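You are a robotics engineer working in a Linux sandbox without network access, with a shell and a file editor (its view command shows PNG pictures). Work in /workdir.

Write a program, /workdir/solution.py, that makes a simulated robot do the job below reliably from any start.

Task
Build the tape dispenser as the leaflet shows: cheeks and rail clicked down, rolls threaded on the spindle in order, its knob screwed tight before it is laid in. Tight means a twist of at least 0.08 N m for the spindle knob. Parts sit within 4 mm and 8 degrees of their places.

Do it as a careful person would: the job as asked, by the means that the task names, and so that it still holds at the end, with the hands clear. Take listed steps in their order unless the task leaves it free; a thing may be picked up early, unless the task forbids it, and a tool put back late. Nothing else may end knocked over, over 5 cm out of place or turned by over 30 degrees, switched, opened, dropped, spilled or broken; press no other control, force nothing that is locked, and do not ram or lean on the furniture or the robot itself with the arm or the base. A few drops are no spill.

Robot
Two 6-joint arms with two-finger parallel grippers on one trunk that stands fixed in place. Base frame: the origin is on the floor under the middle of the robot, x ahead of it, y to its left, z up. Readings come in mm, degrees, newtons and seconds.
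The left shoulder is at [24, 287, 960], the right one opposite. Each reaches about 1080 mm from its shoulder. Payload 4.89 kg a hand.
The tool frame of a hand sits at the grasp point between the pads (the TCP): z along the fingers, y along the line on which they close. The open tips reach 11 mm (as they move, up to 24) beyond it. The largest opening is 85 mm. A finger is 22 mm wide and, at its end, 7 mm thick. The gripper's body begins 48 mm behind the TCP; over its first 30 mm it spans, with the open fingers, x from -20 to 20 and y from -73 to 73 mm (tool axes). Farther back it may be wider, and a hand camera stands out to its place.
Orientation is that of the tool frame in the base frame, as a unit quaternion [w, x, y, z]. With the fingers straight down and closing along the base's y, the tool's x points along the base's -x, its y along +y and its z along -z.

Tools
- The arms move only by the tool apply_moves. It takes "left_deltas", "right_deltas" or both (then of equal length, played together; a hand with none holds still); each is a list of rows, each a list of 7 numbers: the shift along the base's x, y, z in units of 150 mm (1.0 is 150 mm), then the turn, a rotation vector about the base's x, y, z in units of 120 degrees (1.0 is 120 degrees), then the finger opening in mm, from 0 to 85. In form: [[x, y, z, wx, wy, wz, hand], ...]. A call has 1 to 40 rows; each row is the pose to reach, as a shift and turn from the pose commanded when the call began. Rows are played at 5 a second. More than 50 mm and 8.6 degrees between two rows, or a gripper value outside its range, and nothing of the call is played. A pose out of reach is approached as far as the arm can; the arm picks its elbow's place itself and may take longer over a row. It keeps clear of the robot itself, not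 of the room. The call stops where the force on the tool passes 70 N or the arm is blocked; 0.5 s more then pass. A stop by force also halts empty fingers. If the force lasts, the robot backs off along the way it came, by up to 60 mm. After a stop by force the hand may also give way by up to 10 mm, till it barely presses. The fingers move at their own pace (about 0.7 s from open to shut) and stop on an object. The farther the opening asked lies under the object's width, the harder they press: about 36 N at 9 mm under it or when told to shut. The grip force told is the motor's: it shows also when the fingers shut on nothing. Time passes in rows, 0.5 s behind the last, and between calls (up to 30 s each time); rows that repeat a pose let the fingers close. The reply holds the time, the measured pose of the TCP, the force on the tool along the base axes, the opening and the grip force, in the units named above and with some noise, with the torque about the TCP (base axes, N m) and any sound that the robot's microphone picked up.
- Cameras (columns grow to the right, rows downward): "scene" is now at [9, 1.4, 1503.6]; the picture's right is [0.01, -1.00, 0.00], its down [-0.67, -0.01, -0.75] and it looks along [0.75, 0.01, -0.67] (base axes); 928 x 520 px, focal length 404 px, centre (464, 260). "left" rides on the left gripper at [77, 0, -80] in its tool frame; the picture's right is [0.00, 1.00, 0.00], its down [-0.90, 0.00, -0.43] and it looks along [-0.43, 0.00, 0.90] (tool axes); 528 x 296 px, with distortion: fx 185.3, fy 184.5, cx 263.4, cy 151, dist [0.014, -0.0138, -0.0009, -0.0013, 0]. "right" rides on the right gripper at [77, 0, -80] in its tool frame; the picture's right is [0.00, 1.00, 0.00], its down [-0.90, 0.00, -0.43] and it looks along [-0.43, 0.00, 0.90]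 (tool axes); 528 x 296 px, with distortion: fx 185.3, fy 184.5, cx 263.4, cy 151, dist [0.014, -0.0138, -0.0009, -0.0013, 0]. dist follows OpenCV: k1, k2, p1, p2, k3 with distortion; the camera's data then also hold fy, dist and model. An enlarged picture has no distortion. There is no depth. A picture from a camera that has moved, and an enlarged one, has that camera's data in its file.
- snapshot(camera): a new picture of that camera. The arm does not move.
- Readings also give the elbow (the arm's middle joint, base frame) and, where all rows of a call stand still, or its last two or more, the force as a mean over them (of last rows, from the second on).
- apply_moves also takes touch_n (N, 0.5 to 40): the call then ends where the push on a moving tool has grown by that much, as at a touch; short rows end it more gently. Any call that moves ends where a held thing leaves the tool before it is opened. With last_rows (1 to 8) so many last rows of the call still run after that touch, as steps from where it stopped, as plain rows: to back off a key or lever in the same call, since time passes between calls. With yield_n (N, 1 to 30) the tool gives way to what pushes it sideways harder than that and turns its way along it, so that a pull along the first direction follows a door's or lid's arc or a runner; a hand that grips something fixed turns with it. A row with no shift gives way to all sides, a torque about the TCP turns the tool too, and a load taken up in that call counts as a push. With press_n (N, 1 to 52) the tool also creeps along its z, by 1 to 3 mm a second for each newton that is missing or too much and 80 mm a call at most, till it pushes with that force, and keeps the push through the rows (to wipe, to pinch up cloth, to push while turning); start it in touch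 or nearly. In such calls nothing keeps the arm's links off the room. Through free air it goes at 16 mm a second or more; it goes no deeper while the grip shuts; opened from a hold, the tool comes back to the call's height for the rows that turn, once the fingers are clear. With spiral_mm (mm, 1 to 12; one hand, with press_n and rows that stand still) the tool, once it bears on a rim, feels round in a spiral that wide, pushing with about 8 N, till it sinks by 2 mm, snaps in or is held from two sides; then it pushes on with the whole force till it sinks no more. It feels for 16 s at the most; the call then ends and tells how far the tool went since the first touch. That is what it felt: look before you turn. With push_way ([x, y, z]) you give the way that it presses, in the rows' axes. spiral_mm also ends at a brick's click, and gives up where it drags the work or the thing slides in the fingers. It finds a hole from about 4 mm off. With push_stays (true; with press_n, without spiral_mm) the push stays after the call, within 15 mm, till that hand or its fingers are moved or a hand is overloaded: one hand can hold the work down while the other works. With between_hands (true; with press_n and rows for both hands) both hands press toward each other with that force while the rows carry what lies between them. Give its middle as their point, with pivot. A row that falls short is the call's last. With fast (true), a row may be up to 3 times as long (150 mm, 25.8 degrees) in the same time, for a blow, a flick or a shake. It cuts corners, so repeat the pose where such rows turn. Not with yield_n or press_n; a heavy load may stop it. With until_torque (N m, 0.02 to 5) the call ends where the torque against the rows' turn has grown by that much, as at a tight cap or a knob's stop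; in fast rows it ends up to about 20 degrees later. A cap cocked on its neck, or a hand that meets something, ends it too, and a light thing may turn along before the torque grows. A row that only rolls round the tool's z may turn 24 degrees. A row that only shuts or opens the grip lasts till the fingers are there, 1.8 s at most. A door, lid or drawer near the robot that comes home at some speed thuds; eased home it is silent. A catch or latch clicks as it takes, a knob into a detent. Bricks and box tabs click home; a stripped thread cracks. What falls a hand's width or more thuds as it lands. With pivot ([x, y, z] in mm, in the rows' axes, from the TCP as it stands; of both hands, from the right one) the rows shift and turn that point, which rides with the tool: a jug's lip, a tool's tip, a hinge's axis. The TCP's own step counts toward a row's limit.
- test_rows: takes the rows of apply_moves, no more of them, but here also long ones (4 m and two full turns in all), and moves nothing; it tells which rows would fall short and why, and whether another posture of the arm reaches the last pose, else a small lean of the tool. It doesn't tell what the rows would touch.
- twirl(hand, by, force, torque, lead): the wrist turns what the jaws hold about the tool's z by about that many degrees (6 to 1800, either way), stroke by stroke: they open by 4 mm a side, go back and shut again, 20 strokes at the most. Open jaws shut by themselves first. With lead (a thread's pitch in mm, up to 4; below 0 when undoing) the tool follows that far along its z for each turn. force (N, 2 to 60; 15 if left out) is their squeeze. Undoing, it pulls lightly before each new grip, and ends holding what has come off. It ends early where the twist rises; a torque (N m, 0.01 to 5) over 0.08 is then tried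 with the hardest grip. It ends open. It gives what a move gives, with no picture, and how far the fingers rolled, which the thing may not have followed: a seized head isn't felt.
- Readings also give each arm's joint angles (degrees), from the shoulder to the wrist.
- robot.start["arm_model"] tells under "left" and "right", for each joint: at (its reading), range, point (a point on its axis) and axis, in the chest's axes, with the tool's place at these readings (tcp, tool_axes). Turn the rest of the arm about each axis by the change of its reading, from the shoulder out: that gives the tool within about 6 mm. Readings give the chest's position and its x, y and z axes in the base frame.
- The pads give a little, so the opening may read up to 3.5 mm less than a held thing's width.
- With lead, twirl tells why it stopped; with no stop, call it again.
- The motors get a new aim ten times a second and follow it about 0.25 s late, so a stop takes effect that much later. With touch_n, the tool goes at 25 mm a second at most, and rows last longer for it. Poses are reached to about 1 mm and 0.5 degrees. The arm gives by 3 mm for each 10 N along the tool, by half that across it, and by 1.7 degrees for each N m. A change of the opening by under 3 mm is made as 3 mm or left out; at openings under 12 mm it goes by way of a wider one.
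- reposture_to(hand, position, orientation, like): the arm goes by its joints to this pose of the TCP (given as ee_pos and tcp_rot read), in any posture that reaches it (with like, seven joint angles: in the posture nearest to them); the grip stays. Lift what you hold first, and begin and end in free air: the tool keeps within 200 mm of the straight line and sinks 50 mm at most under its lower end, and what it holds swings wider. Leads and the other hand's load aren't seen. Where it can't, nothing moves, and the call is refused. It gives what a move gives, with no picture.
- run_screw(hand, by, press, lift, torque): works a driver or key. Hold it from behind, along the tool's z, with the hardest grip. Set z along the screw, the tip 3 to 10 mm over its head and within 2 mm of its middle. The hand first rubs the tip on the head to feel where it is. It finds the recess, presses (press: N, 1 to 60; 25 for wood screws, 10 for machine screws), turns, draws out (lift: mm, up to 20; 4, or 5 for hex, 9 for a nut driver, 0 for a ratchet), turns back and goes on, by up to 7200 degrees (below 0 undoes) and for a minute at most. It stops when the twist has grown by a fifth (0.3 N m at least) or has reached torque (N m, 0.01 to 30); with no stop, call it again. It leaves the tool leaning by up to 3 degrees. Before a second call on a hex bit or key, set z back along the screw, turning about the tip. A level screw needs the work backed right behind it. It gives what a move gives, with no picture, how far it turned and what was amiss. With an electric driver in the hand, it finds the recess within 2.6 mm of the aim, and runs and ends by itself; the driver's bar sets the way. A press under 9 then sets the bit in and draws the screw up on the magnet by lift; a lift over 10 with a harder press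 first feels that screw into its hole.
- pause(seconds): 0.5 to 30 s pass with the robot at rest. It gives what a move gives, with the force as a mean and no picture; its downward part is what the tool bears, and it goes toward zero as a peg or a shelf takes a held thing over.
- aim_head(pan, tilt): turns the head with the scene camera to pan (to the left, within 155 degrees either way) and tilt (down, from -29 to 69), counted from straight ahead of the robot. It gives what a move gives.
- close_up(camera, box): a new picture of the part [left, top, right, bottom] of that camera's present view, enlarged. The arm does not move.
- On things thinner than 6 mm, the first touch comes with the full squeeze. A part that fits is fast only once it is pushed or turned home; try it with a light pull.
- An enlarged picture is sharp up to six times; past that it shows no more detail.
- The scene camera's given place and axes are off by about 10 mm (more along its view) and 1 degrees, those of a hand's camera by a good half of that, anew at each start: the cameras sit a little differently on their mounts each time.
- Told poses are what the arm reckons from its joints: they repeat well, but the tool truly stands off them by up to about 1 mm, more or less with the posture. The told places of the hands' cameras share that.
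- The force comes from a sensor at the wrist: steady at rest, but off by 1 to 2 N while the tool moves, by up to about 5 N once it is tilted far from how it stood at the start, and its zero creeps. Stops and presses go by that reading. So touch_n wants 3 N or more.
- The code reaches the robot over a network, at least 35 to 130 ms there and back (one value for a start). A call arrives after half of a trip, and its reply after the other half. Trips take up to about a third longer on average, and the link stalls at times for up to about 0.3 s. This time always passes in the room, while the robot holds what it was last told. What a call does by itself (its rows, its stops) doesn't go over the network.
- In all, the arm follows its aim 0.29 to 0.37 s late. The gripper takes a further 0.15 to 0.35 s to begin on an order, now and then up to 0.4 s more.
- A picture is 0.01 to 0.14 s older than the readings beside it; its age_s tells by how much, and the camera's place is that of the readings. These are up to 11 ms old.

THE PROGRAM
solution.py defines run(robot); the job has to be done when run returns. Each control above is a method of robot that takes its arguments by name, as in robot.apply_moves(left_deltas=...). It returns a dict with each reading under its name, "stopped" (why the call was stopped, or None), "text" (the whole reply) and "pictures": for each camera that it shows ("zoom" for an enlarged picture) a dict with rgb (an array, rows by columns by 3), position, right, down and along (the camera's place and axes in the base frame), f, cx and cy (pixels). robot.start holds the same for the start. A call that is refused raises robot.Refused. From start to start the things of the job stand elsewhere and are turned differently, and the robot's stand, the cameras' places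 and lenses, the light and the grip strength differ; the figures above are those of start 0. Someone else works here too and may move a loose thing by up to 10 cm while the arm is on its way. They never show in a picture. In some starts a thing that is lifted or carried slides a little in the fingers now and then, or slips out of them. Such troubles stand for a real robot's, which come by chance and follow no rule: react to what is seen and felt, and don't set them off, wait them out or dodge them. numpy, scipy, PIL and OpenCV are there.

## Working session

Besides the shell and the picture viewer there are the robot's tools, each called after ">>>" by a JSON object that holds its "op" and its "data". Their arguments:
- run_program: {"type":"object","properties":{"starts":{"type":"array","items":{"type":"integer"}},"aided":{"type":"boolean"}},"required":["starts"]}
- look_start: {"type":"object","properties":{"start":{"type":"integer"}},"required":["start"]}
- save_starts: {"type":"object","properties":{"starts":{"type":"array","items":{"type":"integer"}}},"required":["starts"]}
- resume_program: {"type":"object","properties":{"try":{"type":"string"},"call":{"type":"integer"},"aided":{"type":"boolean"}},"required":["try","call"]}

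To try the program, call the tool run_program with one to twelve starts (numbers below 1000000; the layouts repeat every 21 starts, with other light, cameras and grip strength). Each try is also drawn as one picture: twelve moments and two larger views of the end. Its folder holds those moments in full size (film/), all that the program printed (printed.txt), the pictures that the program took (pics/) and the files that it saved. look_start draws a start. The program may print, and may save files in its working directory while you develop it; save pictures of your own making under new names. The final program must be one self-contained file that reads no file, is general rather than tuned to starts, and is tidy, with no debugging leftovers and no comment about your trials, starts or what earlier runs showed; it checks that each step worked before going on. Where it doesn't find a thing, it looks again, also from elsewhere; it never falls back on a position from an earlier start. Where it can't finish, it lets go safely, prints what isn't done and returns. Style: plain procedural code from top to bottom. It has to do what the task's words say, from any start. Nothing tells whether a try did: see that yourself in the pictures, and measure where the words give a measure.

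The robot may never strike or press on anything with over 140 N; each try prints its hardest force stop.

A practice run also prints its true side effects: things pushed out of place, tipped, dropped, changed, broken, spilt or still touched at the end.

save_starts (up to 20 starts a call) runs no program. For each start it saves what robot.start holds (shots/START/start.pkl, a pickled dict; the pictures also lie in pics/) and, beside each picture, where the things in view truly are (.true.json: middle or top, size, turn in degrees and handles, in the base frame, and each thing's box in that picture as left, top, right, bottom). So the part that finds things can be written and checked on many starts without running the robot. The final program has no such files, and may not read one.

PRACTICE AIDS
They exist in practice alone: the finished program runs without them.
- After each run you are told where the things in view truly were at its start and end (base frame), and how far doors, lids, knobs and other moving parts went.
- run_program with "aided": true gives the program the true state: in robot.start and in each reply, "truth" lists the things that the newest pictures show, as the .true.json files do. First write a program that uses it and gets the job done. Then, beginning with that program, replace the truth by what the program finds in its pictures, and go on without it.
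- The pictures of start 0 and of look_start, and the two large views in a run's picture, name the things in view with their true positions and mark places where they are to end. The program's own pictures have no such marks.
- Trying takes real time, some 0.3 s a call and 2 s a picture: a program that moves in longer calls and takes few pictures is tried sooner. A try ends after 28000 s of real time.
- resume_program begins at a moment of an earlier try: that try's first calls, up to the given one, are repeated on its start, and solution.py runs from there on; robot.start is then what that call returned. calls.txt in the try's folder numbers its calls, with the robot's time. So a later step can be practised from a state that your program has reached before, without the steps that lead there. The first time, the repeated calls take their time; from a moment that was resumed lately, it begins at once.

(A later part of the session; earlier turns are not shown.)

```bash
cd /workdir; cat src/70_grasp* src/75_arrange*
```

```text
# ---------------------------------------------------------------- choosing grasps

FINGER_PLAY = 18.0
STAND_OFF = 75.0
GIVE = 0.45
SPINS = np.array([turn(Z, yaw) for yaw in range(0, 360, 15)])
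ROUND = SPINS[:12, :3, 0]
# lines on which the fingers can close: a point between the pads, the line's direction, the width there
PINCHES = {
    "cheek": [((0, 0, 15), X, 54), ((13, 0, 26), Z, 52), ((-13, 0, 26), Z, 52), ((0, 0, 27), Y, 14)],
    "rail": [((x, 0, 12), way, width) for x in (-33, 0, 33) for way, width in ((Z, 24), (Y, 14))],
    "end of cheek": [((0, 0, z), X, 54) for z in (2, 28)] + [((x, 0, 26), Z, 52) for x in (-24, -19, 19, 24)],
    "end of rail": [((x, 0, 12), way, width) for x in (-41, 41) for way, width in ((Z, 24), (Y, 14))],
    "roll": [((0, 0, ROLL_HEIGHT / 2), way, 44) for way in ROUND],
    "knob": [((0, 0, 27), way, 36) for way in ROUND],
    "spindle": [((0, 0, z), way, 28) for way in ROUND for z in (70, 105)],
    "rolls": [((0, 0, FLANGE_TOP + 3 * ROLL_HEIGHT), way, 44) for way in ROUND],
}


def pinch(point, approach, closing, width, tilt, depth, across=0.0):
    """A grasp that comes along `approach`, tilted about the closing line, with a point `depth` behind the tips."""
    frame = shift(*point)
    frame[:3, :3] = np.column_stack([np.cross(closing, approach), closing, approach])
    return SimpleNamespace(hold=frame @ turn(Y, tilt) @ shift(-across, 0, depth - tip_reach(width)),
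                           width=width, opening=min(width + FINGER_PLAY, 85), tilt=tilt)


def grasps_from_above(kind, pose, pinches, tilts):
    """Grasps, in a thing's frame, that keep the fingertips just off the level on which it rests.
    They close level, unless the thing lies askew."""
    down, floor, grasps = -pose[2, :3], lowest_of(kind, pose), []
    for (point, way, width), sign, tilt in product(pinches, (1, -1), tilts):
        slant = abs(way @ down)
        if slant < (0.13 if np.abs(down).max() > 0.99 or SHAPES[kind][0].round else 0.7):
            rise = place(pose, point)[2] - floor - slant * (width / 2 + 12)
            across = -tilt / 7.5 if rise < 18 else 0.0
            spare = rise - 1.5 - (11 - abs(across)) * abs(np.sin(np.radians(tilt)))
            depth = np.clip(spare / max(np.cos(np.radians(tilt)), 0.1), 3, 10)
            grasps.append(pinch(point, unit(down - (down @ way) * way), sign * way, width, tilt, depth, across))
    return grasps


def ease(job, hand, tools, opening, lift, near):
    """How well an arm can come to each tool pose and go from it, along the fingers and straight up: below zero
    not at all, then up to 1 with more room and less stretch. The things named in `near` need only be missed."""
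    ways = np.stack([tools, backed(tools, 25), backed(tools, 50), raised(tools, lift / 2), raised(tools, lift)], 1)
    rating = np.minimum(joint_room(joints_for(hand, ways)).reshape(len(ways), -1).min(1) / 20, 1)
    for skip, least, plenty in ((near, 4, 16), ((), 0.5, 1.5)):
        good = rating > 0
        if good.any():
            clear = clearance(job, hand, ways[good], opening, None, skip, True)
            rating[good] = np.minimum(rating[good], (clear.reshape(good.sum(), -1).min(1) - least) / (plenty - least))
    return rating


def rate_grasps(job, hand, pose, grasps, lift, near):
    ratings = np.full(len(grasps), -1.0)
    for opening in {grasp.opening for grasp in grasps}:
        which = [index for index, grasp in enumerate(grasps) if grasp.opening == opening]
        ratings[which] = ease(job, hand, pose @ np.array([grasps[index].hold for index in which]), opening, lift, near)
    return ratings


def plan_carry(job, name, grasps, goals, lift, host, hands=HANDS):
    """Ways to carry a thing to one of some goal poses with one grasp, the best first.
    Of grasps that differ only by a turn of the thing, just the handiest one is tried."""
    plans, pose, middle = [], job.things[name], middle_of(kind_of(name))
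    gone = supposing(job, things={name: None})
    for hand in hands:
        picking, tried = rate_grasps(job, hand, pose, grasps, 30, (name, "table", "base")), set()
        for index in np.argsort(-picking)[:np.sum(picking > 0)]:
            grasp = grasps[index]
            sort = (grasp.tilt, grasp.width, round(grasp.hold[2, 3]), round(np.linalg.norm(grasp.hold[:3, 3] - middle)))
            if sort not in tried:
                tried.add(sort)
                placing = ease(gone, hand, goals @ grasp.hold, grasp.width + FINGER_PLAY, lift, (host, "table"))
                joints = joints_for(hand, goals @ grasp.hold) - joints_for(hand, pose @ grasp.hold)
                worth = np.minimum(placing, picking[index]) - np.nan_to_num(np.abs(joints).sum(1)) / 2500
                worth += waver(job) - abs(grasp.tilt) / 600
                plans += [SimpleNamespace(hand=hand, grasp=grasp, goal=goal, worth=value)
                          for goal, value in zip(goals[placing > 0], worth[placing > 0])]
    return sorted(plans, key=lambda plan: -plan.worth)


def best(plans):
    return max(plans, key=lambda plan: plan.worth, default=None)


# ---------------------------------------------------------------- taking things and letting them go

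def open_to(job, hand, opening):
    if abs(job.asked[hand] - min(opening, 85)) > 1:
        set_fingers(job, hand, opening)


def stand_off(job, hand, tool):
    """The farthest pose behind a grasp that the arm can take, from where its camera sees the thing."""
    poses = np.array([backed(tool, distance) for distance in np.arange(STAND_OFF, 49, -12.5)])
    free = clearance(job, hand, poses, job.opening[hand]) > 4
    return poses[free.argmax() if free.any() else -1]


def move_in(job, hand, tool):
    """Brings open fingers to a grasp along their own direction, and stops at a touch."""
    entry = backed(tool, min(45, apart(job.tool[hand], tool)[0]))
    follow(job, hand, np.concatenate([straight(job.tool[hand], entry), straight(entry, tool)]), 8, touch_n=7)


def reach_for(job, hand, name, grasp):
    """Puts the open fingers round a thing, looking at it on the way and again when they are there."""
    open_to(job, hand, grasp.opening)
    travel(job, hand, stand_off(job, hand, job.things[name] @ grasp.hold))
    look_again(job, hand, name)
    move_in(job, hand, job.things[name] @ grasp.hold)
    if look_again(job, hand, name) > 2:
        move_in(job, hand, job.things[name] @ grasp.hold)


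def shut_on(job, hand, name, grasp):
    """Shuts the fingers on a thing that they straddle. A single roll is a card tube and is held lightly."""
    set_fingers(job, hand, grasp.width - (4 if name in ROLLS else 14))
    gap = job.opening[hand]
    if abs(gap - grasp.width) > 5 or is_empty(job, hand):
        open_to(job, hand, max(gap + 10, grasp.opening))
        raise Setback(f"the fingers closed to {gap:.0f} mm at the {name}")


def is_empty(job, hand):
    return job.opening[hand] < job.asked[hand] + 1.3


def grip(job, hand, name, grasp, pose):
    """Makes a thing between the fingers the hand's load; the pads centre it."""
    seen = inverse(job.tool[hand]) @ pose
    shut_on(job, hand, name, grasp)
    job.load[hand] = SimpleNamespace(name=name, grip=shift(y=inverse(grasp.hold)[1, 3] - seen[1, 3]) @ seen,
                                     width=grasp.width)
    job.things.pop(name, None)


def take(job, hand, name, grasp):
    reach_for(job, hand, name, grasp)
    grip(job, hand, name, grasp, job.things[name])
    glide(job, hand, raised(job.tool[hand], 25), 10)


def held_pose(job, hand):
    return job.tool[hand] @ job.load[hand].grip


def tool_for(job, hand, pose):
    """The tool pose that brings a hand's load to a pose."""
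    return pose @ inverse(job.load[hand].grip)


def check_load(job, hand):
    if is_empty(job, hand):
        raise Setback(f"the {job.load[hand].name} slipped out of the {hand} hand")


def slide_of(job, hand, views, reach):
    """One guess at how a held thing has slid between the pads and turned about the closing line, with its worth.
    What the pictures hardly show, such as a move along the line of sight, is taken to be small."""
    load, tool, pose = job.load[hand], job.tool[hand], held_pose(job, hand)
    freedom, middle = np.zeros((6, 4)), shift(*middle_of(kind_of(load.name)))
    freedom[:3, :3], freedom[3:, 3] = tool[:3, :3], tool[:3, 1]
    found = fit(job, views, load.name, fit(job, views, load.name, pose, reach, freedom).pose, 2, freedom)
    seen = freedom.T @ np.concatenate(step_between(pose @ middle, found.pose @ middle))
    if not found.sightings or np.linalg.norm(seen[:3]) > 23:
        return 0.0, pose
    rates = np.vstack([edges.rates * (edges.trust / edges.scale)[:, None] for edges in found.sightings])
    shown = 30 * len(found.sightings) * rates.T @ rates / len(rates)
    x, _, z = np.radians((load.grip @ middle)[:3, 3] - (tip_reach(load.width) - 6) * Z)
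    unusual = np.array([[1, 0, 0, -z], [0, 1, 0, 0], [0, 0, 1, x], [0, 0, 0, 1]]) / 2
    slide = np.zeros(4)
    for _ in range(4):
        slide = np.linalg.solve(shown + unusual.T @ unusual * 4 / (4 + np.sum((unusual @ slide) ** 2)), shown @ seen)
    worth = found.support - np.linalg.norm(unusual @ slide) / 80 - (seen - slide) @ shown @ (seen - slide) / 100
    centre = shift(*(pose @ middle)[:3, 3])
    return worth, centre @ nudge(freedom @ slide) @ inverse(centre) @ pose


def look_at_load(job, hand, *helpers):
    """Finds how a held thing sits in the hand, with that hand's camera and those of any helpers."""
    check_load(job, hand)
    load, before = job.load[hand], held_pose(job, hand)
    views = [picture_of(job, camera, kind_of(load.name), before, 10) for camera in (hand, *helpers)]
    worth, pose = max([slide_of(job, hand, views, reach) for reach in (3, 6, 10, 15)], key=lambda guess: guess[0])
    keep(job, load.name, views[0], before, pose, views[1:])
    trace("in hand", load.name, round(worth, 2), round(job.opening[hand], 1),
          np.round(np.ravel(step_between(load.grip @ shift(*middle_of(kind_of(load.name))), inverse(job.tool[hand]) @ pose @ shift(*middle_of(kind_of(load.name))))), 1)[[0, 1, 2, 4]])
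    load.grip = inverse(job.tool[hand]) @ pose


def let_go(job, hand):
    """Opens the fingers and draws them back."""
    job.load[hand] = None
    open_to(job, hand, job.opening[hand] + FINGER_PLAY)
    glide(job, hand, backed(job.tool[hand], 50), 12)


def feel_to(job, hand, tool, touch):
    """Moves the tool straight to a pose till the force on it grows by `touch`. Tells whether it did."""
    poses = paced(straight(job.tool[hand], tool), 4.5)
    for batch in np.array_split(poses, len(poses) // 39 + 1):
        stopped = send(job, hand, [*batch, batch[-1]], touch_n=touch)["stopped"]
        if stopped and "as much as was asked" not in stopped:
            raise Setback(f"the {hand} arm was stopped: {stopped}")
        if stopped:
            return True
    return False


def height_over(job, hand, goal):
    """How far the middle of a hand's load is above its place in a goal pose."""
    middle = middle_of(kind_of(job.load[hand].name))
    return place(held_pose(job, hand), middle)[2] - place(goal, middle)[2]


def lower(job, hand, goal):
    """Lowers the load straight to a pose till it touches, and returns how high above the pose it does."""
    touched = feel_to(job, hand, raised(tool_for(job, hand, goal), -7), 4)
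    check_load(job, hand)
    trace("touch", touched, round(height_over(job, hand, goal), 1))
    return height_over(job, hand, goal) if touched else -np.inf


def upward_force(job, hand):
    return note(job, job.robot.pause(seconds=0.5))[hand + "_contact_force"][2]


def press(job, hand, force, **options):
    """Pushes straight down till the wrist reads a force."""
    send(job, hand, [job.tool[hand]] * 10, press_n=float(force), push_way=[0, 0, -1], **options)
    say(job, hand, job.tool[hand], f"press {force:.0f}")


def bear(job, hand, force):
    """Raises or lowers the springy arm, which is in touch, so that the wrist reads about this force."""
    for _ in range(2):
        send(job, hand, [raised(job.tool[hand], GIVE * (upward_force(job, hand) - force))] * 3)


# ---------------------------------------------------------------- handing over

def grippers_apart(first, second):
    """The gap between two open grippers at their grasps of one thing, the second also on its way there."""
    own, other = [gripper_balls(round(grasp.opening)) for grasp in (first, second)]
    coming = np.array([backed(second.hold, distance) for distance in (0, 20, 45)])
    gaps = cdist(place(first.hold, own[:, :3]), place(coming, other[:, :3]).reshape(-1, 3))
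    return (gaps - own[:, 3:] - np.tile(other[:, 3], 3)).min()


def meeting_place(job, name, giver, first, second):
    """A pose of a thing, low over the table, at which both hands can hold it; None if there is none."""
    taker, kind = OTHER[giver], kind_of(name)
    across = unit(first.hold[:3, 2] - second.hold[:3, 2]) * (1 if giver == "right" else -1)
    up = -unit(first.hold[:3, 2] + second.hold[:3, 2])
    level = np.eye(4)
    level[:3, :3] = np.cross(across, up), across, up
    turns = np.array([turn(Z, yaw) @ turn(Y, pitch) @ turn(X, roll) @ level @ shift(*-middle_of(kind))
                      for yaw, pitch, roll in product(range(-60, 61, 20), (0, -25), (0, -20, 20))])
    turns = turns[np.maximum((turns @ first.hold)[:, 2, 2], (turns @ second.hold)[:, 2, 2]) < UPWARD]
    table = job.things["table"]
    spots = place(table, np.vstack([grid((-220, 0), (-520, 520), 55, height) for height in (60, 95, 140, 190)]))
    spots = spots[(np.abs(spots[:, 1]) < 260) & (room_at(job, spots) > 55)]
    poses = np.tile(turns, (len(spots), 1, 1))
    poses[:, :3, 3] += np.repeat(spots, len(turns), 0)
    room = np.min([joint_room(joints_for(hand, backed(poses @ grasp.hold, distance)))
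                   for hand, grasp in ((giver, first), (taker, second)) for distance in (0, STAND_OFF)], 0)
    below = room_at(job, spots * [1, 1, 0] + table[2, 3] * Z, ("table",))
    worth = np.minimum(room, 20) + np.repeat(np.minimum(below, 60) / 5 - (spots[:, 2] - table[2, 3]) / 8, len(turns))
    order = np.argsort(-np.where(room > 3, worth, -np.inf))[:np.sum(room > 3)]
    for batch in np.array_split(order[:1800], 30):
        for hand, grasp in ((giver, first), (taker, second)):
            for distance in (0, STAND_OFF):
                tools = backed(poses[batch] @ grasp.hold, distance)
                batch = batch[clearance(job, hand, tools, grasp.opening, None, (name,), True) > 20]
        for pose in poses[batch[:8]]:
            waiting = supposing(job, tool={giver: pose @ first.hold}, opening={giver: first.width})
            tools = np.array([backed(pose @ second.hold, distance) for distance in (0, STAND_OFF)])
            if clearance(waiting, taker, tools, second.opening, None, (name,)).min() > 3:
                return pose
    return None


def hand_over(job, giver, grasp, meeting):
    taker, name = OTHER[giver], job.load[giver].name
    open_to(job, taker, grasp.opening)
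    travel(job, giver, tool_for(job, giver, meeting))
    travel(job, taker, stand_off(job, taker, meeting @ grasp.hold))
    look_at_load(job, giver, taker)
    move_in(job, taker, held_pose(job, giver) @ grasp.hold)
    grip(job, taker, name, grasp, held_pose(job, giver))
    let_go(job, giver)
    park(job, giver)
# ---------------------------------------------------------------- making room

def grasps_of(job, name, pose):
    """Grasps by which a loose part can be carried. Rolls lift the spindle along only once the knob is on."""
    kind = kind_of(name)
    if name == "spindle" and "knob" not in job.loose:
        return grasps_from_above(kind, pose, PINCHES["rolls"], range(-90, 91, 15))
    pinches = PINCHES[kind]
    if name == "spindle":
        stack = FLANGE_TOP + ROLL_HEIGHT * sum(roll not in job.loose for roll in ROLLS)
        pinches = [(point, way, width) for point, way, width in pinches if point[2] > stack + 18]
    grasps = grasps_from_above(kind, pose, pinches, range(-60, 61, 15))
    if job.cramped:
        narrow = grasps_from_above(kind, pose, pinches + PINCHES.get("end of " + kind, []), range(-42, 43, 7))
        grasps += [SimpleNamespace(**dict(vars(grasp), opening=grasp.width + 7)) for grasp in narrow]
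    return grasps


def free_spots(job, name, near):
    """A few spots on the table, in easy reach of both hands, with room round them for a thing and the fingers."""
    spots = place(job.things["table"], grid((-230, 50), (-480, 480), 20))
    room = room_at(job, spots + 12 * Z, ("table", name)) - np.ptp(bounds_of(kind_of(name)), axis=0).max() / 2
    stretch = np.linalg.norm(spots[:, None, :2] - SHOULDER[:2] * [[1, 1], [1, -1]], axis=2)
    worth = (np.minimum(room, 70) / 70 - np.maximum(stretch.max(1) - 760, 0) / 300
             - np.maximum(480 - stretch.min(1), 0) / 200 - np.linalg.norm(spots[:, :2] - near[:2], axis=1) / 2500)
    worth, chosen = np.where(room > 8, worth, -np.inf), []
    while len(chosen) < 6 and worth.max() > -np.inf:
        chosen.append(spots[worth.argmax()])
        worth[np.linalg.norm(spots - chosen[-1], axis=1) < 65] = -np.inf
    return chosen


def ways_to_rest(job, name):
    """The handy ways to set a part down, the handiest first. Rolls would fall off a lying spindle without its knob."""
    kind = kind_of(name)
    count = 1 if name == "spindle" and "knob" in job.loose and ROLLS[0] not in job.loose else 2
    return [settled(kind, way) for way, _ in RESTS[kind][:count]]


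def poses_at(spots, way):
    return np.array([shift(*spot) @ spin @ way for spot in spots for spin in SPINS[::2]]).reshape(-1, 4, 4)


def put(job, hand, goal):
    """Sets the load down on the table."""
    name = job.load[hand].name
    travel(job, hand, tool_for(job, hand, raised(goal, 35)))
    look_at_load(job, hand)
    glide(job, hand, tool_for(job, hand, raised(goal, 30)))
    if lower(job, hand, goal) == -np.inf:
        raise Setback(f"the {name} found nothing to stand on")
    job.things[name] = goal
    let_go(job, hand)
    park(job, hand)


def set_down(job, hand):
    """Gets rid of a load at the nearest free spot; if need be, just as it hangs under upright fingers."""
    load, here = job.load[hand], held_pose(job, hand)
    spots = free_spots(job, load.name, here[:3, 3])
    ways = ways_to_rest(job, load.name)
    if load.name != "spindle":
        ways += [settled(kind_of(load.name), turn(X, 180) @ way) for way in ways]
    for rise, way in [*product((0, 8), ways), (8, settled(kind_of(load.name), DOWN @ load.grip))]:
        goals = poses_at(spots, way)
        rating = ease(job, hand, raised(goals, rise) @ inverse(load.grip), load.width + FINGER_PLAY, 35, ("table",))
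        if rating.max(initial=0) > 0:
            distance, angle = apart(here, goals)
            worth = rating - distance / 800 - angle / 300 + waver(job, len(goals))
            return put(job, hand, goals[np.where(rating > 0, worth, -np.inf).argmax()])
    raise Setback(f"there is no place for the {load.name}")


def plan_moving(job, name, helps):
    """A way to take a part to a free spot. Returns one that `helps` the job on, if there is one."""
    pose, plans = job.things[name], []
    spots = free_spots(job, name, pose[:3, 3])
    for way in ways_to_rest(job, name):
        grasps = grasps_of(job, name, pose)
        if way[2, :3] @ pose[2, :3] < 0.99:
            grasps += grasps_of(job, name, way)
        tried = []
        for plan in plan_carry(job, name, grasps, poses_at(spots, way), 35, "table") if spots and grasps else []:
            marks = place(plan.goal, [(0, 0, 0), (0, 0, 60), (0 if SHAPES[kind_of(name)][0].round else 60, 0, 0)])
            if len(tried) < 6 and all(np.abs(marks - other).max() > 45 for other in tried):
                tried.append(marks)
                if helps(supposing(job, things={name: plan.goal})):
                    return plan
                if np.abs(place(plan.goal, [0, 0, 60]) - place(pose, [0, 0, 60])).max() > 40:
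                    plans.append(plan)
    return plans[0] if plans else None


def move_aside(job, name, helps, waiting=()):
    plan = arrange(job, [name], lambda job: plan_moving(job, name, helps), (*waiting, name))
    trace("move aside", name, plan.hand, plan.grasp.tilt, np.round(plan.goal[:3, 3]), np.round(plan.goal[2, :3]))
    take(job, plan.hand, name, plan.grasp)
    put(job, plan.hand, plan.goal)


def arrange(job, names, planner, waiting=()):
    """Returns a planner's plan for a part and its host. While there is none, a part that is in the way is moved
    off, or else the part itself is brought to a handier place. Parts that are `waiting` for this stay put."""
    moves = 0
    for _ in range(6):
        missing = [name for name in names if name not in job.things]
        if missing:
            raise Setback(f"the {missing[0]} is nowhere to be seen")
        plan = planner(job)
        if plan:
            return plan
        gaps = {other: min(distance_to(kind_of(name), job.things[name], centre_of(job, other)[None])[0] for name in names)
                for other in job.loose if other in job.things and other not in (*names, *waiting, "base")}
        others = [other for other in sorted(gaps, key=gaps.get) if gaps[other] < 260]
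        if others and planner(without(job, others)):
            count = next(count for count in range(1, len(others) + 1) if planner(without(job, others[:count])))
            move_aside(job, others[count - 1], lambda job: planner(without(job, others[:count - 1])), (*waiting, *names))
        elif names[0] not in waiting and moves < 2:
            move_aside(job, names[0], lambda job: planner(without(job, others)), waiting)
            moves += 1
        elif not job.cramped:
            job.cramped = True
        else:
            break
    raise Setback(f"there is no way to handle the {names[0]}")
```

```bash
cd /workdir; cat src/80_steps* src/90_run*
```

```text
# ---------------------------------------------------------------- the steps of the leaflet

TIGHT = 0.15
BASE_LEEWAY = 42.0


def attach(job, name, host, seat):
    """A part that is in its place counts as a piece of its host from then on."""
    SHAPES[host] = SHAPES[host] + [
        SimpleNamespace(**dict(vars(solid), frame=seat @ solid.frame, plain=solid.plain or name not in ROLLS))
        for solid in SHAPES[kind_of(name)]]
    skin.cache_clear()
    bounds_of.cache_clear()
    job.loose.remove(name)
    job.things.pop(name, None)
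    job.seats[name] = host, seat


def hover_over(job, hand, host, seat, height):
    """Holds the load over its seat on a host, after a close look at both from there or from beside it."""
    above = tool_for(job, hand, raised(job.things[host] @ seat, height))
    offsets = np.vstack([np.zeros(3), ring(45, 0, 35), ring(70, 0, 55)])
    poses = np.array([shift(*offset) @ above for offset in offsets])
    room = clearance(job, hand, poses, job.opening[hand], job.load[hand])
    trials = [supposing(job, tool={hand: pose}) for pose in poses]
    focus = place(above @ job.load[hand].grip, middle_of(kind_of(job.load[hand].name)))
    sight = np.array([share_in_sight(trial, whole_view(trial, hand), host, focus) for trial in trials])
    worth = sight - np.linalg.norm(offsets, axis=1) / 500 - 2 * (room < min(room[0] - 1, 10)) + waver(job, len(poses)) / 2
    travel(job, hand, poses[worth.argmax()])
    look_at_load(job, hand)
    look_again(job, hand, host)
    glide(job, hand, tool_for(job, hand, raised(job.things[host] @ seat, height)))


def bring_down(job, hand, host, seat, height, slack, rim=0.0, leeway=np.zeros(3)):
    """Lowers the load into its seat, to within `slack`, and returns what the wrist read before it touched. If it lands
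    lower than `rim`, it is pushed and feels round for the hole. Further tries are shifted by `leeway` either way."""
    name = job.load[hand].name
    job.seats[name] = host, seat
    for share in (0, 1, -1):
        hover_over(job, hand, host, shift(*share * leeway) @ seat, height)
        goal, free = job.things[host] @ shift(*share * leeway) @ seat, upward_force(job, hand)
        above = lower(job, hand, goal)
        for options in ({}, {"spiral_mm": 4}):
            if slack < above < rim:
                press(job, hand, free + 10, **options)
                check_load(job, hand)
                above = height_over(job, hand, goal)
                trace("pressed to", round(above, 1))
        if -7 < above < slack:
            return free
        if feel_to(job, hand, raised(job.tool[hand], height - height_over(job, hand, goal)), 9):
            break
        job.setbacks += 1
    raise Setback(f"the {name} does not go into its place")


def top_grasps(kind):
    """Grasps of a cheek or the rail by its faces, from above when it stands."""
    points = {"cheek": [(0, 0, 27)], "rail": [(x, 0, 15) for x in (-24, -12, 0, 12, 24)]}[kind]
    return [pinch(point, -Z, sign * Y, 14, tilt, 9) for point, sign, tilt in product(points, (1, -1), range(-45, 46, 15))]


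def free_seats(job, name):
    """The poses on the base that a cheek or the rail may still take, each either way round."""
    taken = [seat for other, (_, seat) in job.seats.items() if other not in job.loose]
    return np.array([seat @ turn(Z, yaw) for seat in SEATS[kind_of(name)] for yaw in (0, 180)
                     if all(apart(seat, other)[0] > 1 for other in taken)])


def plan_mounting(job, name):
    """Chooses a seat for a cheek or the rail, and the hand and grasp that set it there. A part that doesn't
    stand is picked up by the other hand and handed over."""
    pose, kind, plans = job.things[name], kind_of(name), []
    goals, seconds = job.things["base"] @ free_seats(job, name), top_grasps(kind)
    if pose[2, 2] > 0.9:
        return best(plan_carry(job, name, seconds, goals, 30, "base"))
    firsts = grasps_from_above(kind, pose, PINCHES[kind], range(-45, 46, 15))
    gaps = np.array([[grippers_apart(first, second) for second in seconds] for first in firsts])
    for hand in HANDS:
        picking = rate_grasps(job, OTHER[hand], pose, firsts, 30, (name, "table", "base"))
        for goal in goals if picking.max() > 0 else []:
            placing = rate_grasps(without(job, [name]), hand, goal, seconds, 30, ("base",))
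            worst = np.minimum(np.minimum.outer(picking, placing), (gaps - 3) / 5)
            for i, j in np.argwhere(worst > 0):
                first, second = firsts[i], seconds[j]
                awkward = abs(first.tilt) / 400 + abs(second.tilt) / 150 + abs(second.hold[0, 3]) / 100
                plans.append(SimpleNamespace(hand=hand, grasp=second, goal=goal, first=first,
                                             worth=worst[i, j] - awkward + waver(job)))
    for plan in sorted(plans, key=lambda plan: -plan.worth)[:12]:
        plan.meeting = meeting_place(job, name, OTHER[plan.hand], plan.first, plan.grasp)
        if plan.meeting is not None:
            return plan
    return None


def base_comfort(job):
    """How easily the hands could do what is left to do on the base, were no loose parts about; below zero not at all."""
    bare, base = without(job, [name for name in job.loose if name != "base"]), job.things["base"]
    full = supposing(bare, things={f"{kind} {index}": base @ seat for kind in SEATS for index, seat in enumerate(SEATS[kind])})
    rolls = grasps_from_above("spindle", STANDING, PINCHES["rolls"], (-90, -75, -60, -45, 45, 60, 75, 90))
    tasks = [(full, base @ CRADLE, rolls, ("base", *[name for name in full.things if name not in bare.things]))]
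    for name in [name for name in CHEEKS + ["rail"] if name in job.loose]:
        grasps = [grasp for grasp in top_grasps(kind_of(name)) if abs(grasp.tilt) <= 30]
        tasks += [(bare, base @ seat, grasps, ("base",)) for seat in free_seats(job, name)[::2]]
    return min(max(rate_grasps(trial, hand, goal, grasps, 30, near).max() for hand in HANDS)
               for trial, goal, grasps, near in tasks)


def plan_drawing_base(job, goal):
    """A grasp by which the base can be drawn to a pose: a pair of pegs in line with its middle, or a part that is on."""
    base, grasps = job.things["base"], []
    way = unit(place(inverse(base), goal[:3, 3]))
    for name in CHEEKS + ["rail"]:
        if name not in job.loose:
            grasps += [SimpleNamespace(**dict(vars(grasp), hold=job.seats[name][1] @ grasp.hold))
                       for grasp in top_grasps(kind_of(name))]
            continue
        for seat in free_seats(job, name):
            if abs(np.cross(seat[:3, 3], way)[2]) < 45:
                width = 65.8 if name == "rail" else 37.8
                grasps += [pinch(seat[:3, 3] + 2.5 * Z, -Z, seat[:3, 0], width, tilt, 0, -10 * np.sign(tilt) * (abs(tilt) > 1))
                           for tilt in range(-30, 31, 10)]
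    points, others = place(straight(base, goal, 12), skin("base", 9.0)[0]).reshape(-1, 3), without(job, ["base"])
    room = room_at(others, points, ("table", *LEAFLETS)).min()
    return best(plan_carry(job, "base", grasps, goal[None], 20, "table")) if grasps and room > 6 else None


def draw_base(job):
    """Draws the base a little nearer if it is too far off to work on."""
    arrange(job, ["base"], lambda job: True)
    base, comfort = job.things["base"], base_comfort(job)
    trace("comfort", round(comfort, 2))
    if comfort > 0.5:
        return
    goals = [shift(*length * place(turn(Z, yaw), unit(base[:3, 3] * [-1, -1, 0]))) @ base
             for length in (BASE_LEEWAY,) for yaw in (0, 15, -15, 30, -30)]
    comforts = [base_comfort(supposing(job, things={"base": goal})) for goal in goals]
    trace(np.round(comforts, 2))
    if max(comforts) < comfort + 0.2:
        return
    goal = goals[np.argmax(comforts)]
    plan = arrange(job, ["base"], lambda job: plan_drawing_base(job, goal), ["base"])
    trace("drag base", plan.hand, plan.grasp.tilt, plan.grasp.width, np.round(goal[:2, 3] - base[:2, 3]))
    reach_for(job, plan.hand, "base", plan.grasp)
    shut_on(job, plan.hand, "base", plan.grasp)
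    move = shift(*goal[:3, 3] - base[:3, 3])
    glide(job, plan.hand, move @ job.tool[plan.hand], 4)
    say(job, plan.hand, job.tool[plan.hand], "drawn")
    job.things["base"] = move @ job.things["base"]
    let_go(job, plan.hand)
    look_again(job, plan.hand, "base")


def fingertips_on(point, tool):
    """A tool pose, turned as the given one, in which the lowest edge of the shut fingertips bears on a point."""
    edge = np.clip(-8 * tool[2, :2], -1, 1) * [9, 5]
    return shift(*point - tool[:3, 3]) @ tool @ shift(*-edge, -tip_reach(0))


def press_with_fingertips(job, hand, name, grasp):
    """Where the grip can't push hard enough, the shut fingertips press on top of a part that sits on its pegs."""
    x, clicks = np.copysign(13, -grasp.hold[0, 2]) if name in CHEEKS else 0, job.clicks
    pose = job.things[name]
    tips = fingertips_on(place(pose, (x, 0, bounds_of(kind_of(name))[1, 2])), pose @ grasp.hold)
    travel(job, hand, raised(tips, 35))
    set_fingers(job, hand, 0)
    glide(job, hand, raised(tips, 15), 8)
    free = upward_force(job, hand)
    if feel_to(job, hand, raised(tips, -5), 4):
        for force in (30, 42):
            if job.clicks == clicks:
                press(job, hand, free + force)
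        bear(job, hand, free)
    glide(job, hand, raised(tips, 35))


def resists_pull(job, hand, name, grasp):
    """Tries a part that sits on its pegs with a light pull: if it is fast, the base's weight comes on the hand."""
    reach_for(job, hand, name, grasp)
    free = upward_force(job, hand)
    shut_on(job, hand, name, grasp)
    start = job.tool[hand]
    send(job, hand, [raised(start, 4)] * 3)
    pull = free - upward_force(job, hand)
    trace("pull", round(pull, 1))
    send(job, hand, [start] * 3)
    let_go(job, hand)
    return pull > 2.5


def on_its_seat(job, name):
    """Whether a part that is still loose rests where it was to go."""
    host, seat = job.seats.get(name, (None, None))
    return {name, host} <= job.things.keys() and apart(job.things[name], job.things[host] @ seat)[0] < 7


def set_on_pegs(job, name):
    """Brings a cheek or the rail onto its pegs and pushes it down as hard as the grip allows."""
    if name == "rail":
        arrange(job, [name], lambda job: True)
        if not rail_holes_down(job):
            move_aside(job, name, lambda job: True)
            raise Setback("the rail's holes could not be seen")
    plan = arrange(job, [name, "base"], lambda job: plan_mounting(job, name))
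    hand, seat = plan.hand, inverse(job.things["base"]) @ plan.goal
    trace(name, hand, plan.grasp.tilt, round(plan.worth, 2))
    if hasattr(plan, "meeting"):
        take(job, OTHER[hand], name, plan.first)
        hand_over(job, OTHER[hand], plan.grasp, plan.meeting)
    else:
        take(job, hand, name, plan.grasp)
    job.clicks = 0
    free = bring_down(job, hand, "base", seat, 24, 7, PEG_HEIGHT + 4)
    job.things[name], job.load[hand] = job.things["base"] @ seat, None
    for force in (14, 19, 23):
        if not job.clicks:
            press(job, hand, free + force)
    bear(job, hand, free)
    let_go(job, hand)
    look_again(job, hand, "base")
    job.things[name] = job.things["base"] @ seat


def mount(job, name):
    """Clicks a cheek or the rail down on its pegs. Where no click is heard, it is tried with a light pull."""
    if not on_its_seat(job, name):
        set_on_pegs(job, name)
    if not job.clicks:
        plan = arrange(job, [name], lambda job: best(plan_carry(job, name, top_grasps(kind_of(name)),
                                                                job.things[name][None], 30, "base")), [name])
        park(job, OTHER[plan.hand])
        press_with_fingertips(job, plan.hand, name, plan.grasp)
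        if not job.clicks and not resists_pull(job, plan.hand, name, plan.grasp):
            raise Setback(f"the {name} is not fast")
    attach(job, name, *job.seats[name])


def plan_holding(job, turner):
    """How the other hand holds the rolls down from the side while one hand turns the knob; None if it can't."""
    spindle, holder = job.things["spindle"], OTHER[turner]
    turning = spindle @ shift(z=BARREL_TOP) @ SPINS[::3] @ pinch(PINCHES["knob"][0][0], -Z, X, 36, 0, 10).hold
    room = clearance(job, turner, turning, 54, None, ("spindle",), True)
    if spindle[2, 2] < 0.9 or np.sum(room > -99) < 6 or room[room > -99].min() < 4:
        return None
    sides = grasps_from_above("spindle", spindle, PINCHES["rolls"], (-80, -73, -66, -60, 80, 88))
    ratings = rate_grasps(job, holder, spindle, sides, 0, ("spindle", "table"))
    for tool in turning[room > -99]:
        good, trial = np.flatnonzero(ratings > 0), supposing(job, tool={turner: tool}, opening={turner: 46})
        ways = np.array([backed(spindle @ sides[index].hold, back) for index in good for back in (0, 50)])
        gaps = clearance(trial, holder, ways, 62, None, job.things).reshape(-1, 2).min(1)
        ratings[good] = np.minimum(ratings[good], (gaps - 4) / 15)
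    worth = np.where(ratings > 0, ratings + waver(job, len(sides)), 0)
    return SimpleNamespace(hand=turner, side=sides[worth.argmax()], worth=ratings.max()) if worth.max() > 0 else None


def stand_spindle(job):
    """Sees to it that the bare spindle stands where both hands will have room to screw the knob on."""
    def suits(job):
        cleared = without(job, ROLLS + ["knob"])
        return any(plan and plan.worth > 0.3 - 0.15 * job.setbacks for plan in (plan_holding(cleared, hand) for hand in HANDS))

    arrange(job, ["spindle"], suits)


def thread_roll(job, name):
    seat = shift(z=FLANGE_TOP + ROLL_HEIGHT * ROLLS.index(name))
    lift = STUD_TOP + 10 - seat[2, 3]

    def plan_threading(job):
        grasps = grasps_from_above("roll", job.things[name], PINCHES["roll"], (-45, -30, -15, 0, 15, 30, 38, 45, 52))
        upright = job.things[name][2, 2] > 0.9
        return upright and best(plan_carry(job, name, grasps, job.things["spindle"] @ seat @ SPINS, lift, "spindle"))

    if name == ROLLS[0]:
        stand_spindle(job)
    hand = None
    if not on_its_seat(job, name):
        plan = arrange(job, [name, "spindle"], plan_threading)
        hand, way = plan.hand, inverse(job.things["spindle"]) @ plan.goal
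        trace(name, hand, plan.grasp.tilt, round(plan.worth, 2))
        take(job, hand, name, plan.grasp)
        bring_down(job, hand, "spindle", way, lift, 7)
    attach(job, name, "spindle", seat)
    TINTS["spindle"] = ANY_COLOUR
    if hand:
        let_go(job, hand)


def plan_screwing(job):
    """Chooses the hand that brings and turns the knob, and how the other one holds the rolls down meanwhile."""
    plans, seats = [], job.things["spindle"] @ shift(z=BARREL_TOP) @ SPINS
    trial = job if "knob" in job.loose else supposing(job, things={"knob": seats[0]})
    tops = grasps_from_above("knob", trial.things["knob"], PINCHES["knob"], [0])
    for hand in HANDS if trial.things["knob"][2, 2] > 0.9 else []:
        carries = plan_carry(trial, "knob", tops, seats, 35, "spindle", [hand])
        holding = plan_holding(without(job, ["knob"]), hand) if carries else None
        if holding:
            plan = min(carries, key=lambda plan: abs(joints_for(hand, plan.goal @ plan.grasp.hold)[0, 5]))
            plan.side, plan.worth = holding.side, min(plan.worth, holding.worth)
            plans.append(plan)
    return best(plans)


def twirl(job, hand, degrees):
    """Turns the knob by so much or till it is tight, and keeps count. Returns why it was stopped, if it was."""
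    for _ in range(6):
        sign = np.sign(degrees)
        reply = note(job, job.robot.twirl(hand=hand, by=float(np.clip(degrees, -1440, 1440)), lead=float(sign), torque=TIGHT))
        say(job, hand, job.tool[hand], "twirl")
        rolled = sign * abs(reply["fingers rolled"])
        job.asked[hand], job.knob_turns, degrees = job.opening[hand], job.knob_turns + rolled / 360, degrees - rolled
        if reply["stopped"] or sign * degrees < 20:
            break
    return reply["stopped"]


def screw_knob(job):
    """One hand presses the rolls on the spindle's flange, so that it can't turn, while the other screws the knob tight."""
    loose = "knob" in job.loose
    plan = arrange(job, ["knob", "spindle"] if loose else ["spindle"], plan_screwing)
    turner, holder, seat = plan.hand, OTHER[plan.hand], inverse(job.things["spindle"]) @ plan.goal
    trace("knob", turner, plan.side.tilt, round(plan.worth, 2))
    if loose:
        take(job, turner, "knob", plan.grasp)
    else:
        open_to(job, turner, plan.grasp.opening)
    travel(job, turner, raised(plan.goal, 25) @ plan.grasp.hold)
    reach_for(job, holder, "spindle", plan.side)
    shut_on(job, holder, "spindle", plan.side)
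    free = upward_force(job, holder)
    press(job, holder, free + 20, push_stays=True)
    if loose:
        bring_down(job, turner, "spindle", seat, 22, 9.5, STUD_TOP - BARREL_TOP + 3)
        attach(job, "knob", "spindle", seat)
        job.load[turner] = None
    else:
        move_in(job, turner, job.things["spindle"] @ seat @ raised(plan.grasp.hold, 3))
    stopped = twirl(job, turner, 4 * 1440)
    cocked = stopped and job.knob_turns < 3
    if cocked:
        twirl(job, turner, -360 * job.knob_turns - 20)
    open_to(job, turner, plan.grasp.opening)
    glide(job, turner, raised(job.tool[turner], 40))
    bear(job, holder, free)
    let_go(job, holder)
    if cocked or "torque asked" not in str(stopped):
        raise Setback("the knob jams on its thread" if cocked else "the knob does not get tight")


def hang_by_rolls(job, hand):
    """Lifted by its middle rolls, the spindle sinks in them till its knob rests on the last one."""
    play = BARREL_TOP - FLANGE_TOP - len(ROLLS) * ROLL_HEIGHT
    job.load[hand].grip = job.load[hand].grip @ shift(z=-play)
    for solid in SHAPES["spindle"]:
        if solid.frame[2, 3] in FLANGE_TOP + ROLL_HEIGHT * np.arange(2, len(ROLLS)):
            solid.frame = raised(solid.frame, play)


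def lay_in(job):
    """Lays the spindle into the cheeks' slots, and checks with a hand's camera that it lies there."""
    def plan_laying(job):
        grasps = grasps_of(job, "spindle", job.things["spindle"])
        return best(plan_carry(job, "spindle", grasps, job.things["base"] @ CRADLE @ SPINS, 36, "base"))

    if not lies_in_cradle(job):
        plan = arrange(job, ["spindle", "base"], plan_laying)
        hand, seat = plan.hand, inverse(job.things["base"]) @ plan.goal
        trace("lay in", hand, plan.grasp.tilt, round(plan.worth, 2))
        take(job, hand, "spindle", plan.grasp)
        if held_pose(job, hand)[2, 2] > 0.9:
            hang_by_rolls(job, hand)
        bring_down(job, hand, "base", seat, 42, 5, leeway=2.5 * X)
        job.things["spindle"] = job.things["base"] @ seat
        let_go(job, hand)
    for name in ("base", "spindle"):
        view = go_and_look(job, points_round(centre_of(job, name), 110),
                           lambda view: share_in_sight(job, view, name) - 0.2)
        find_in(job, view or picture_of(job, "scene", name, job.things[name], 20), name)
    if not lies_in_cradle(job):
        raise Setback("the spindle does not lie in its slots")


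def lies_in_cradle(job):
    if not {"base", "spindle"} <= job.things.keys():
        return False
    necks = [(0, 0, 20), (0, 0, BARREL_TOP + 13)]
    trace("cradle", np.round(place(inverse(job.things["base"] @ CRADLE) @ job.things["spindle"], necks) - necks, 1).tolist())
    return np.abs(place(job.things["spindle"], necks) - place(job.things["base"] @ CRADLE, necks)).max() < 5


# ---------------------------------------------------------------- the whole job

ATTEMPTS = 5


def withdraw(job, hand):
    """Takes a hand out from among the parts, wherever a setback left it. A load that is held back stays there."""
    load = job.load[hand]
    if load and feel_to(job, hand, raised(job.tool[hand], 15), 9):
        job.things[load.name], job.load[hand] = held_pose(job, hand), None
    if job.load[hand] or job.tool[hand][2, 3] > table_height(job) + 220:
        return
    if job.reply[hand + "_finger_force"] > 5 and job.opening[hand] > 3:
        open_to(job, hand, job.opening[hand] + FINGER_PLAY)
    ways = [straight(job.tool[hand], end, 10) for end in (backed(job.tool[hand], 50), raised(job.tool[hand], 50))]
    way = max(ways, key=lambda way: np.minimum(clearance(job, hand, way, job.opening[hand]), 10).sum())
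    follow(job, hand, way, 10, touch_n=15)


def free_hands(job):
    """Brings the hands back empty after a setback."""
    note(job, job.robot.pause(seconds=1.5))
    for hand in HANDS:
        if job.load[hand] and is_empty(job, hand):
            job.last_seen[job.load[hand].name], job.load[hand] = job.tool[hand][:3, 3], None
    for hand in sorted(HANDS, key=lambda hand: bool(job.load[hand])):
        withdraw(job, hand)
    for hand in sorted(HANDS, key=lambda hand: bool(job.load[hand])):
        if job.load[hand]:
            set_down(job, hand)
        park(job, hand)


def persist(job, step, *names):
    """Does a step, with a few more tries after setbacks. Tells whether it got done."""
    job.setbacks, job.girth, job.cramped = 0, 0.0, False
    for attempt in range(ATTEMPTS):
        try:
            if attempt and step is not survey:
                free_hands(job)
            if step not in (survey, free_hands):
                take_stock(job)
            step(job, *names)
            return True
        except Exception as trouble:
            print(f"Setback: {trouble}.")
            checkpoint(job, trouble)
            job.setbacks += 1
    return False


def begin(robot):
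    job = SimpleNamespace(robot=robot, tool={}, opening={}, asked=dict.fromkeys(HANDS, 85.0), load=dict.fromkeys(HANDS),
                          things={}, mounts={}, lenses=robot.start["pictures"], clutter=None, loose=list(PARTS),
                          seats={}, last_seen={}, setbacks=0, headroom=0.0, girth=0.0, cramped=False, clicks=0, knob_turns=0.0,
                          chance=np.random.default_rng(0))
    note(job, robot.start)
    return job


STEPS = [("find the parts", survey), ("have the base within reach", draw_base),
         *[(f"click {name} down", mount, name) for name in CHEEKS + ["rail"]],
         *[(f"thread {name} on", thread_roll, name) for name in ROLLS],
         ("screw the knob tight", screw_knob), ("lay the spindle in", lay_in)]


def run(robot):
    job, left = begin(robot), list(STEPS)
    while left and persist(job, *left[0][1:]):
        checkpoint(job, left[0][0])
        left.pop(0)
    if len(left) < len(STEPS) and not persist(job, free_hands):
        print("The hands could not be brought clear.")
    print("Not done: " + ", ".join(title for title, *_ in left) + "." if left else "The tape dispenser is built.")
    checkpoint(job, "end")
```

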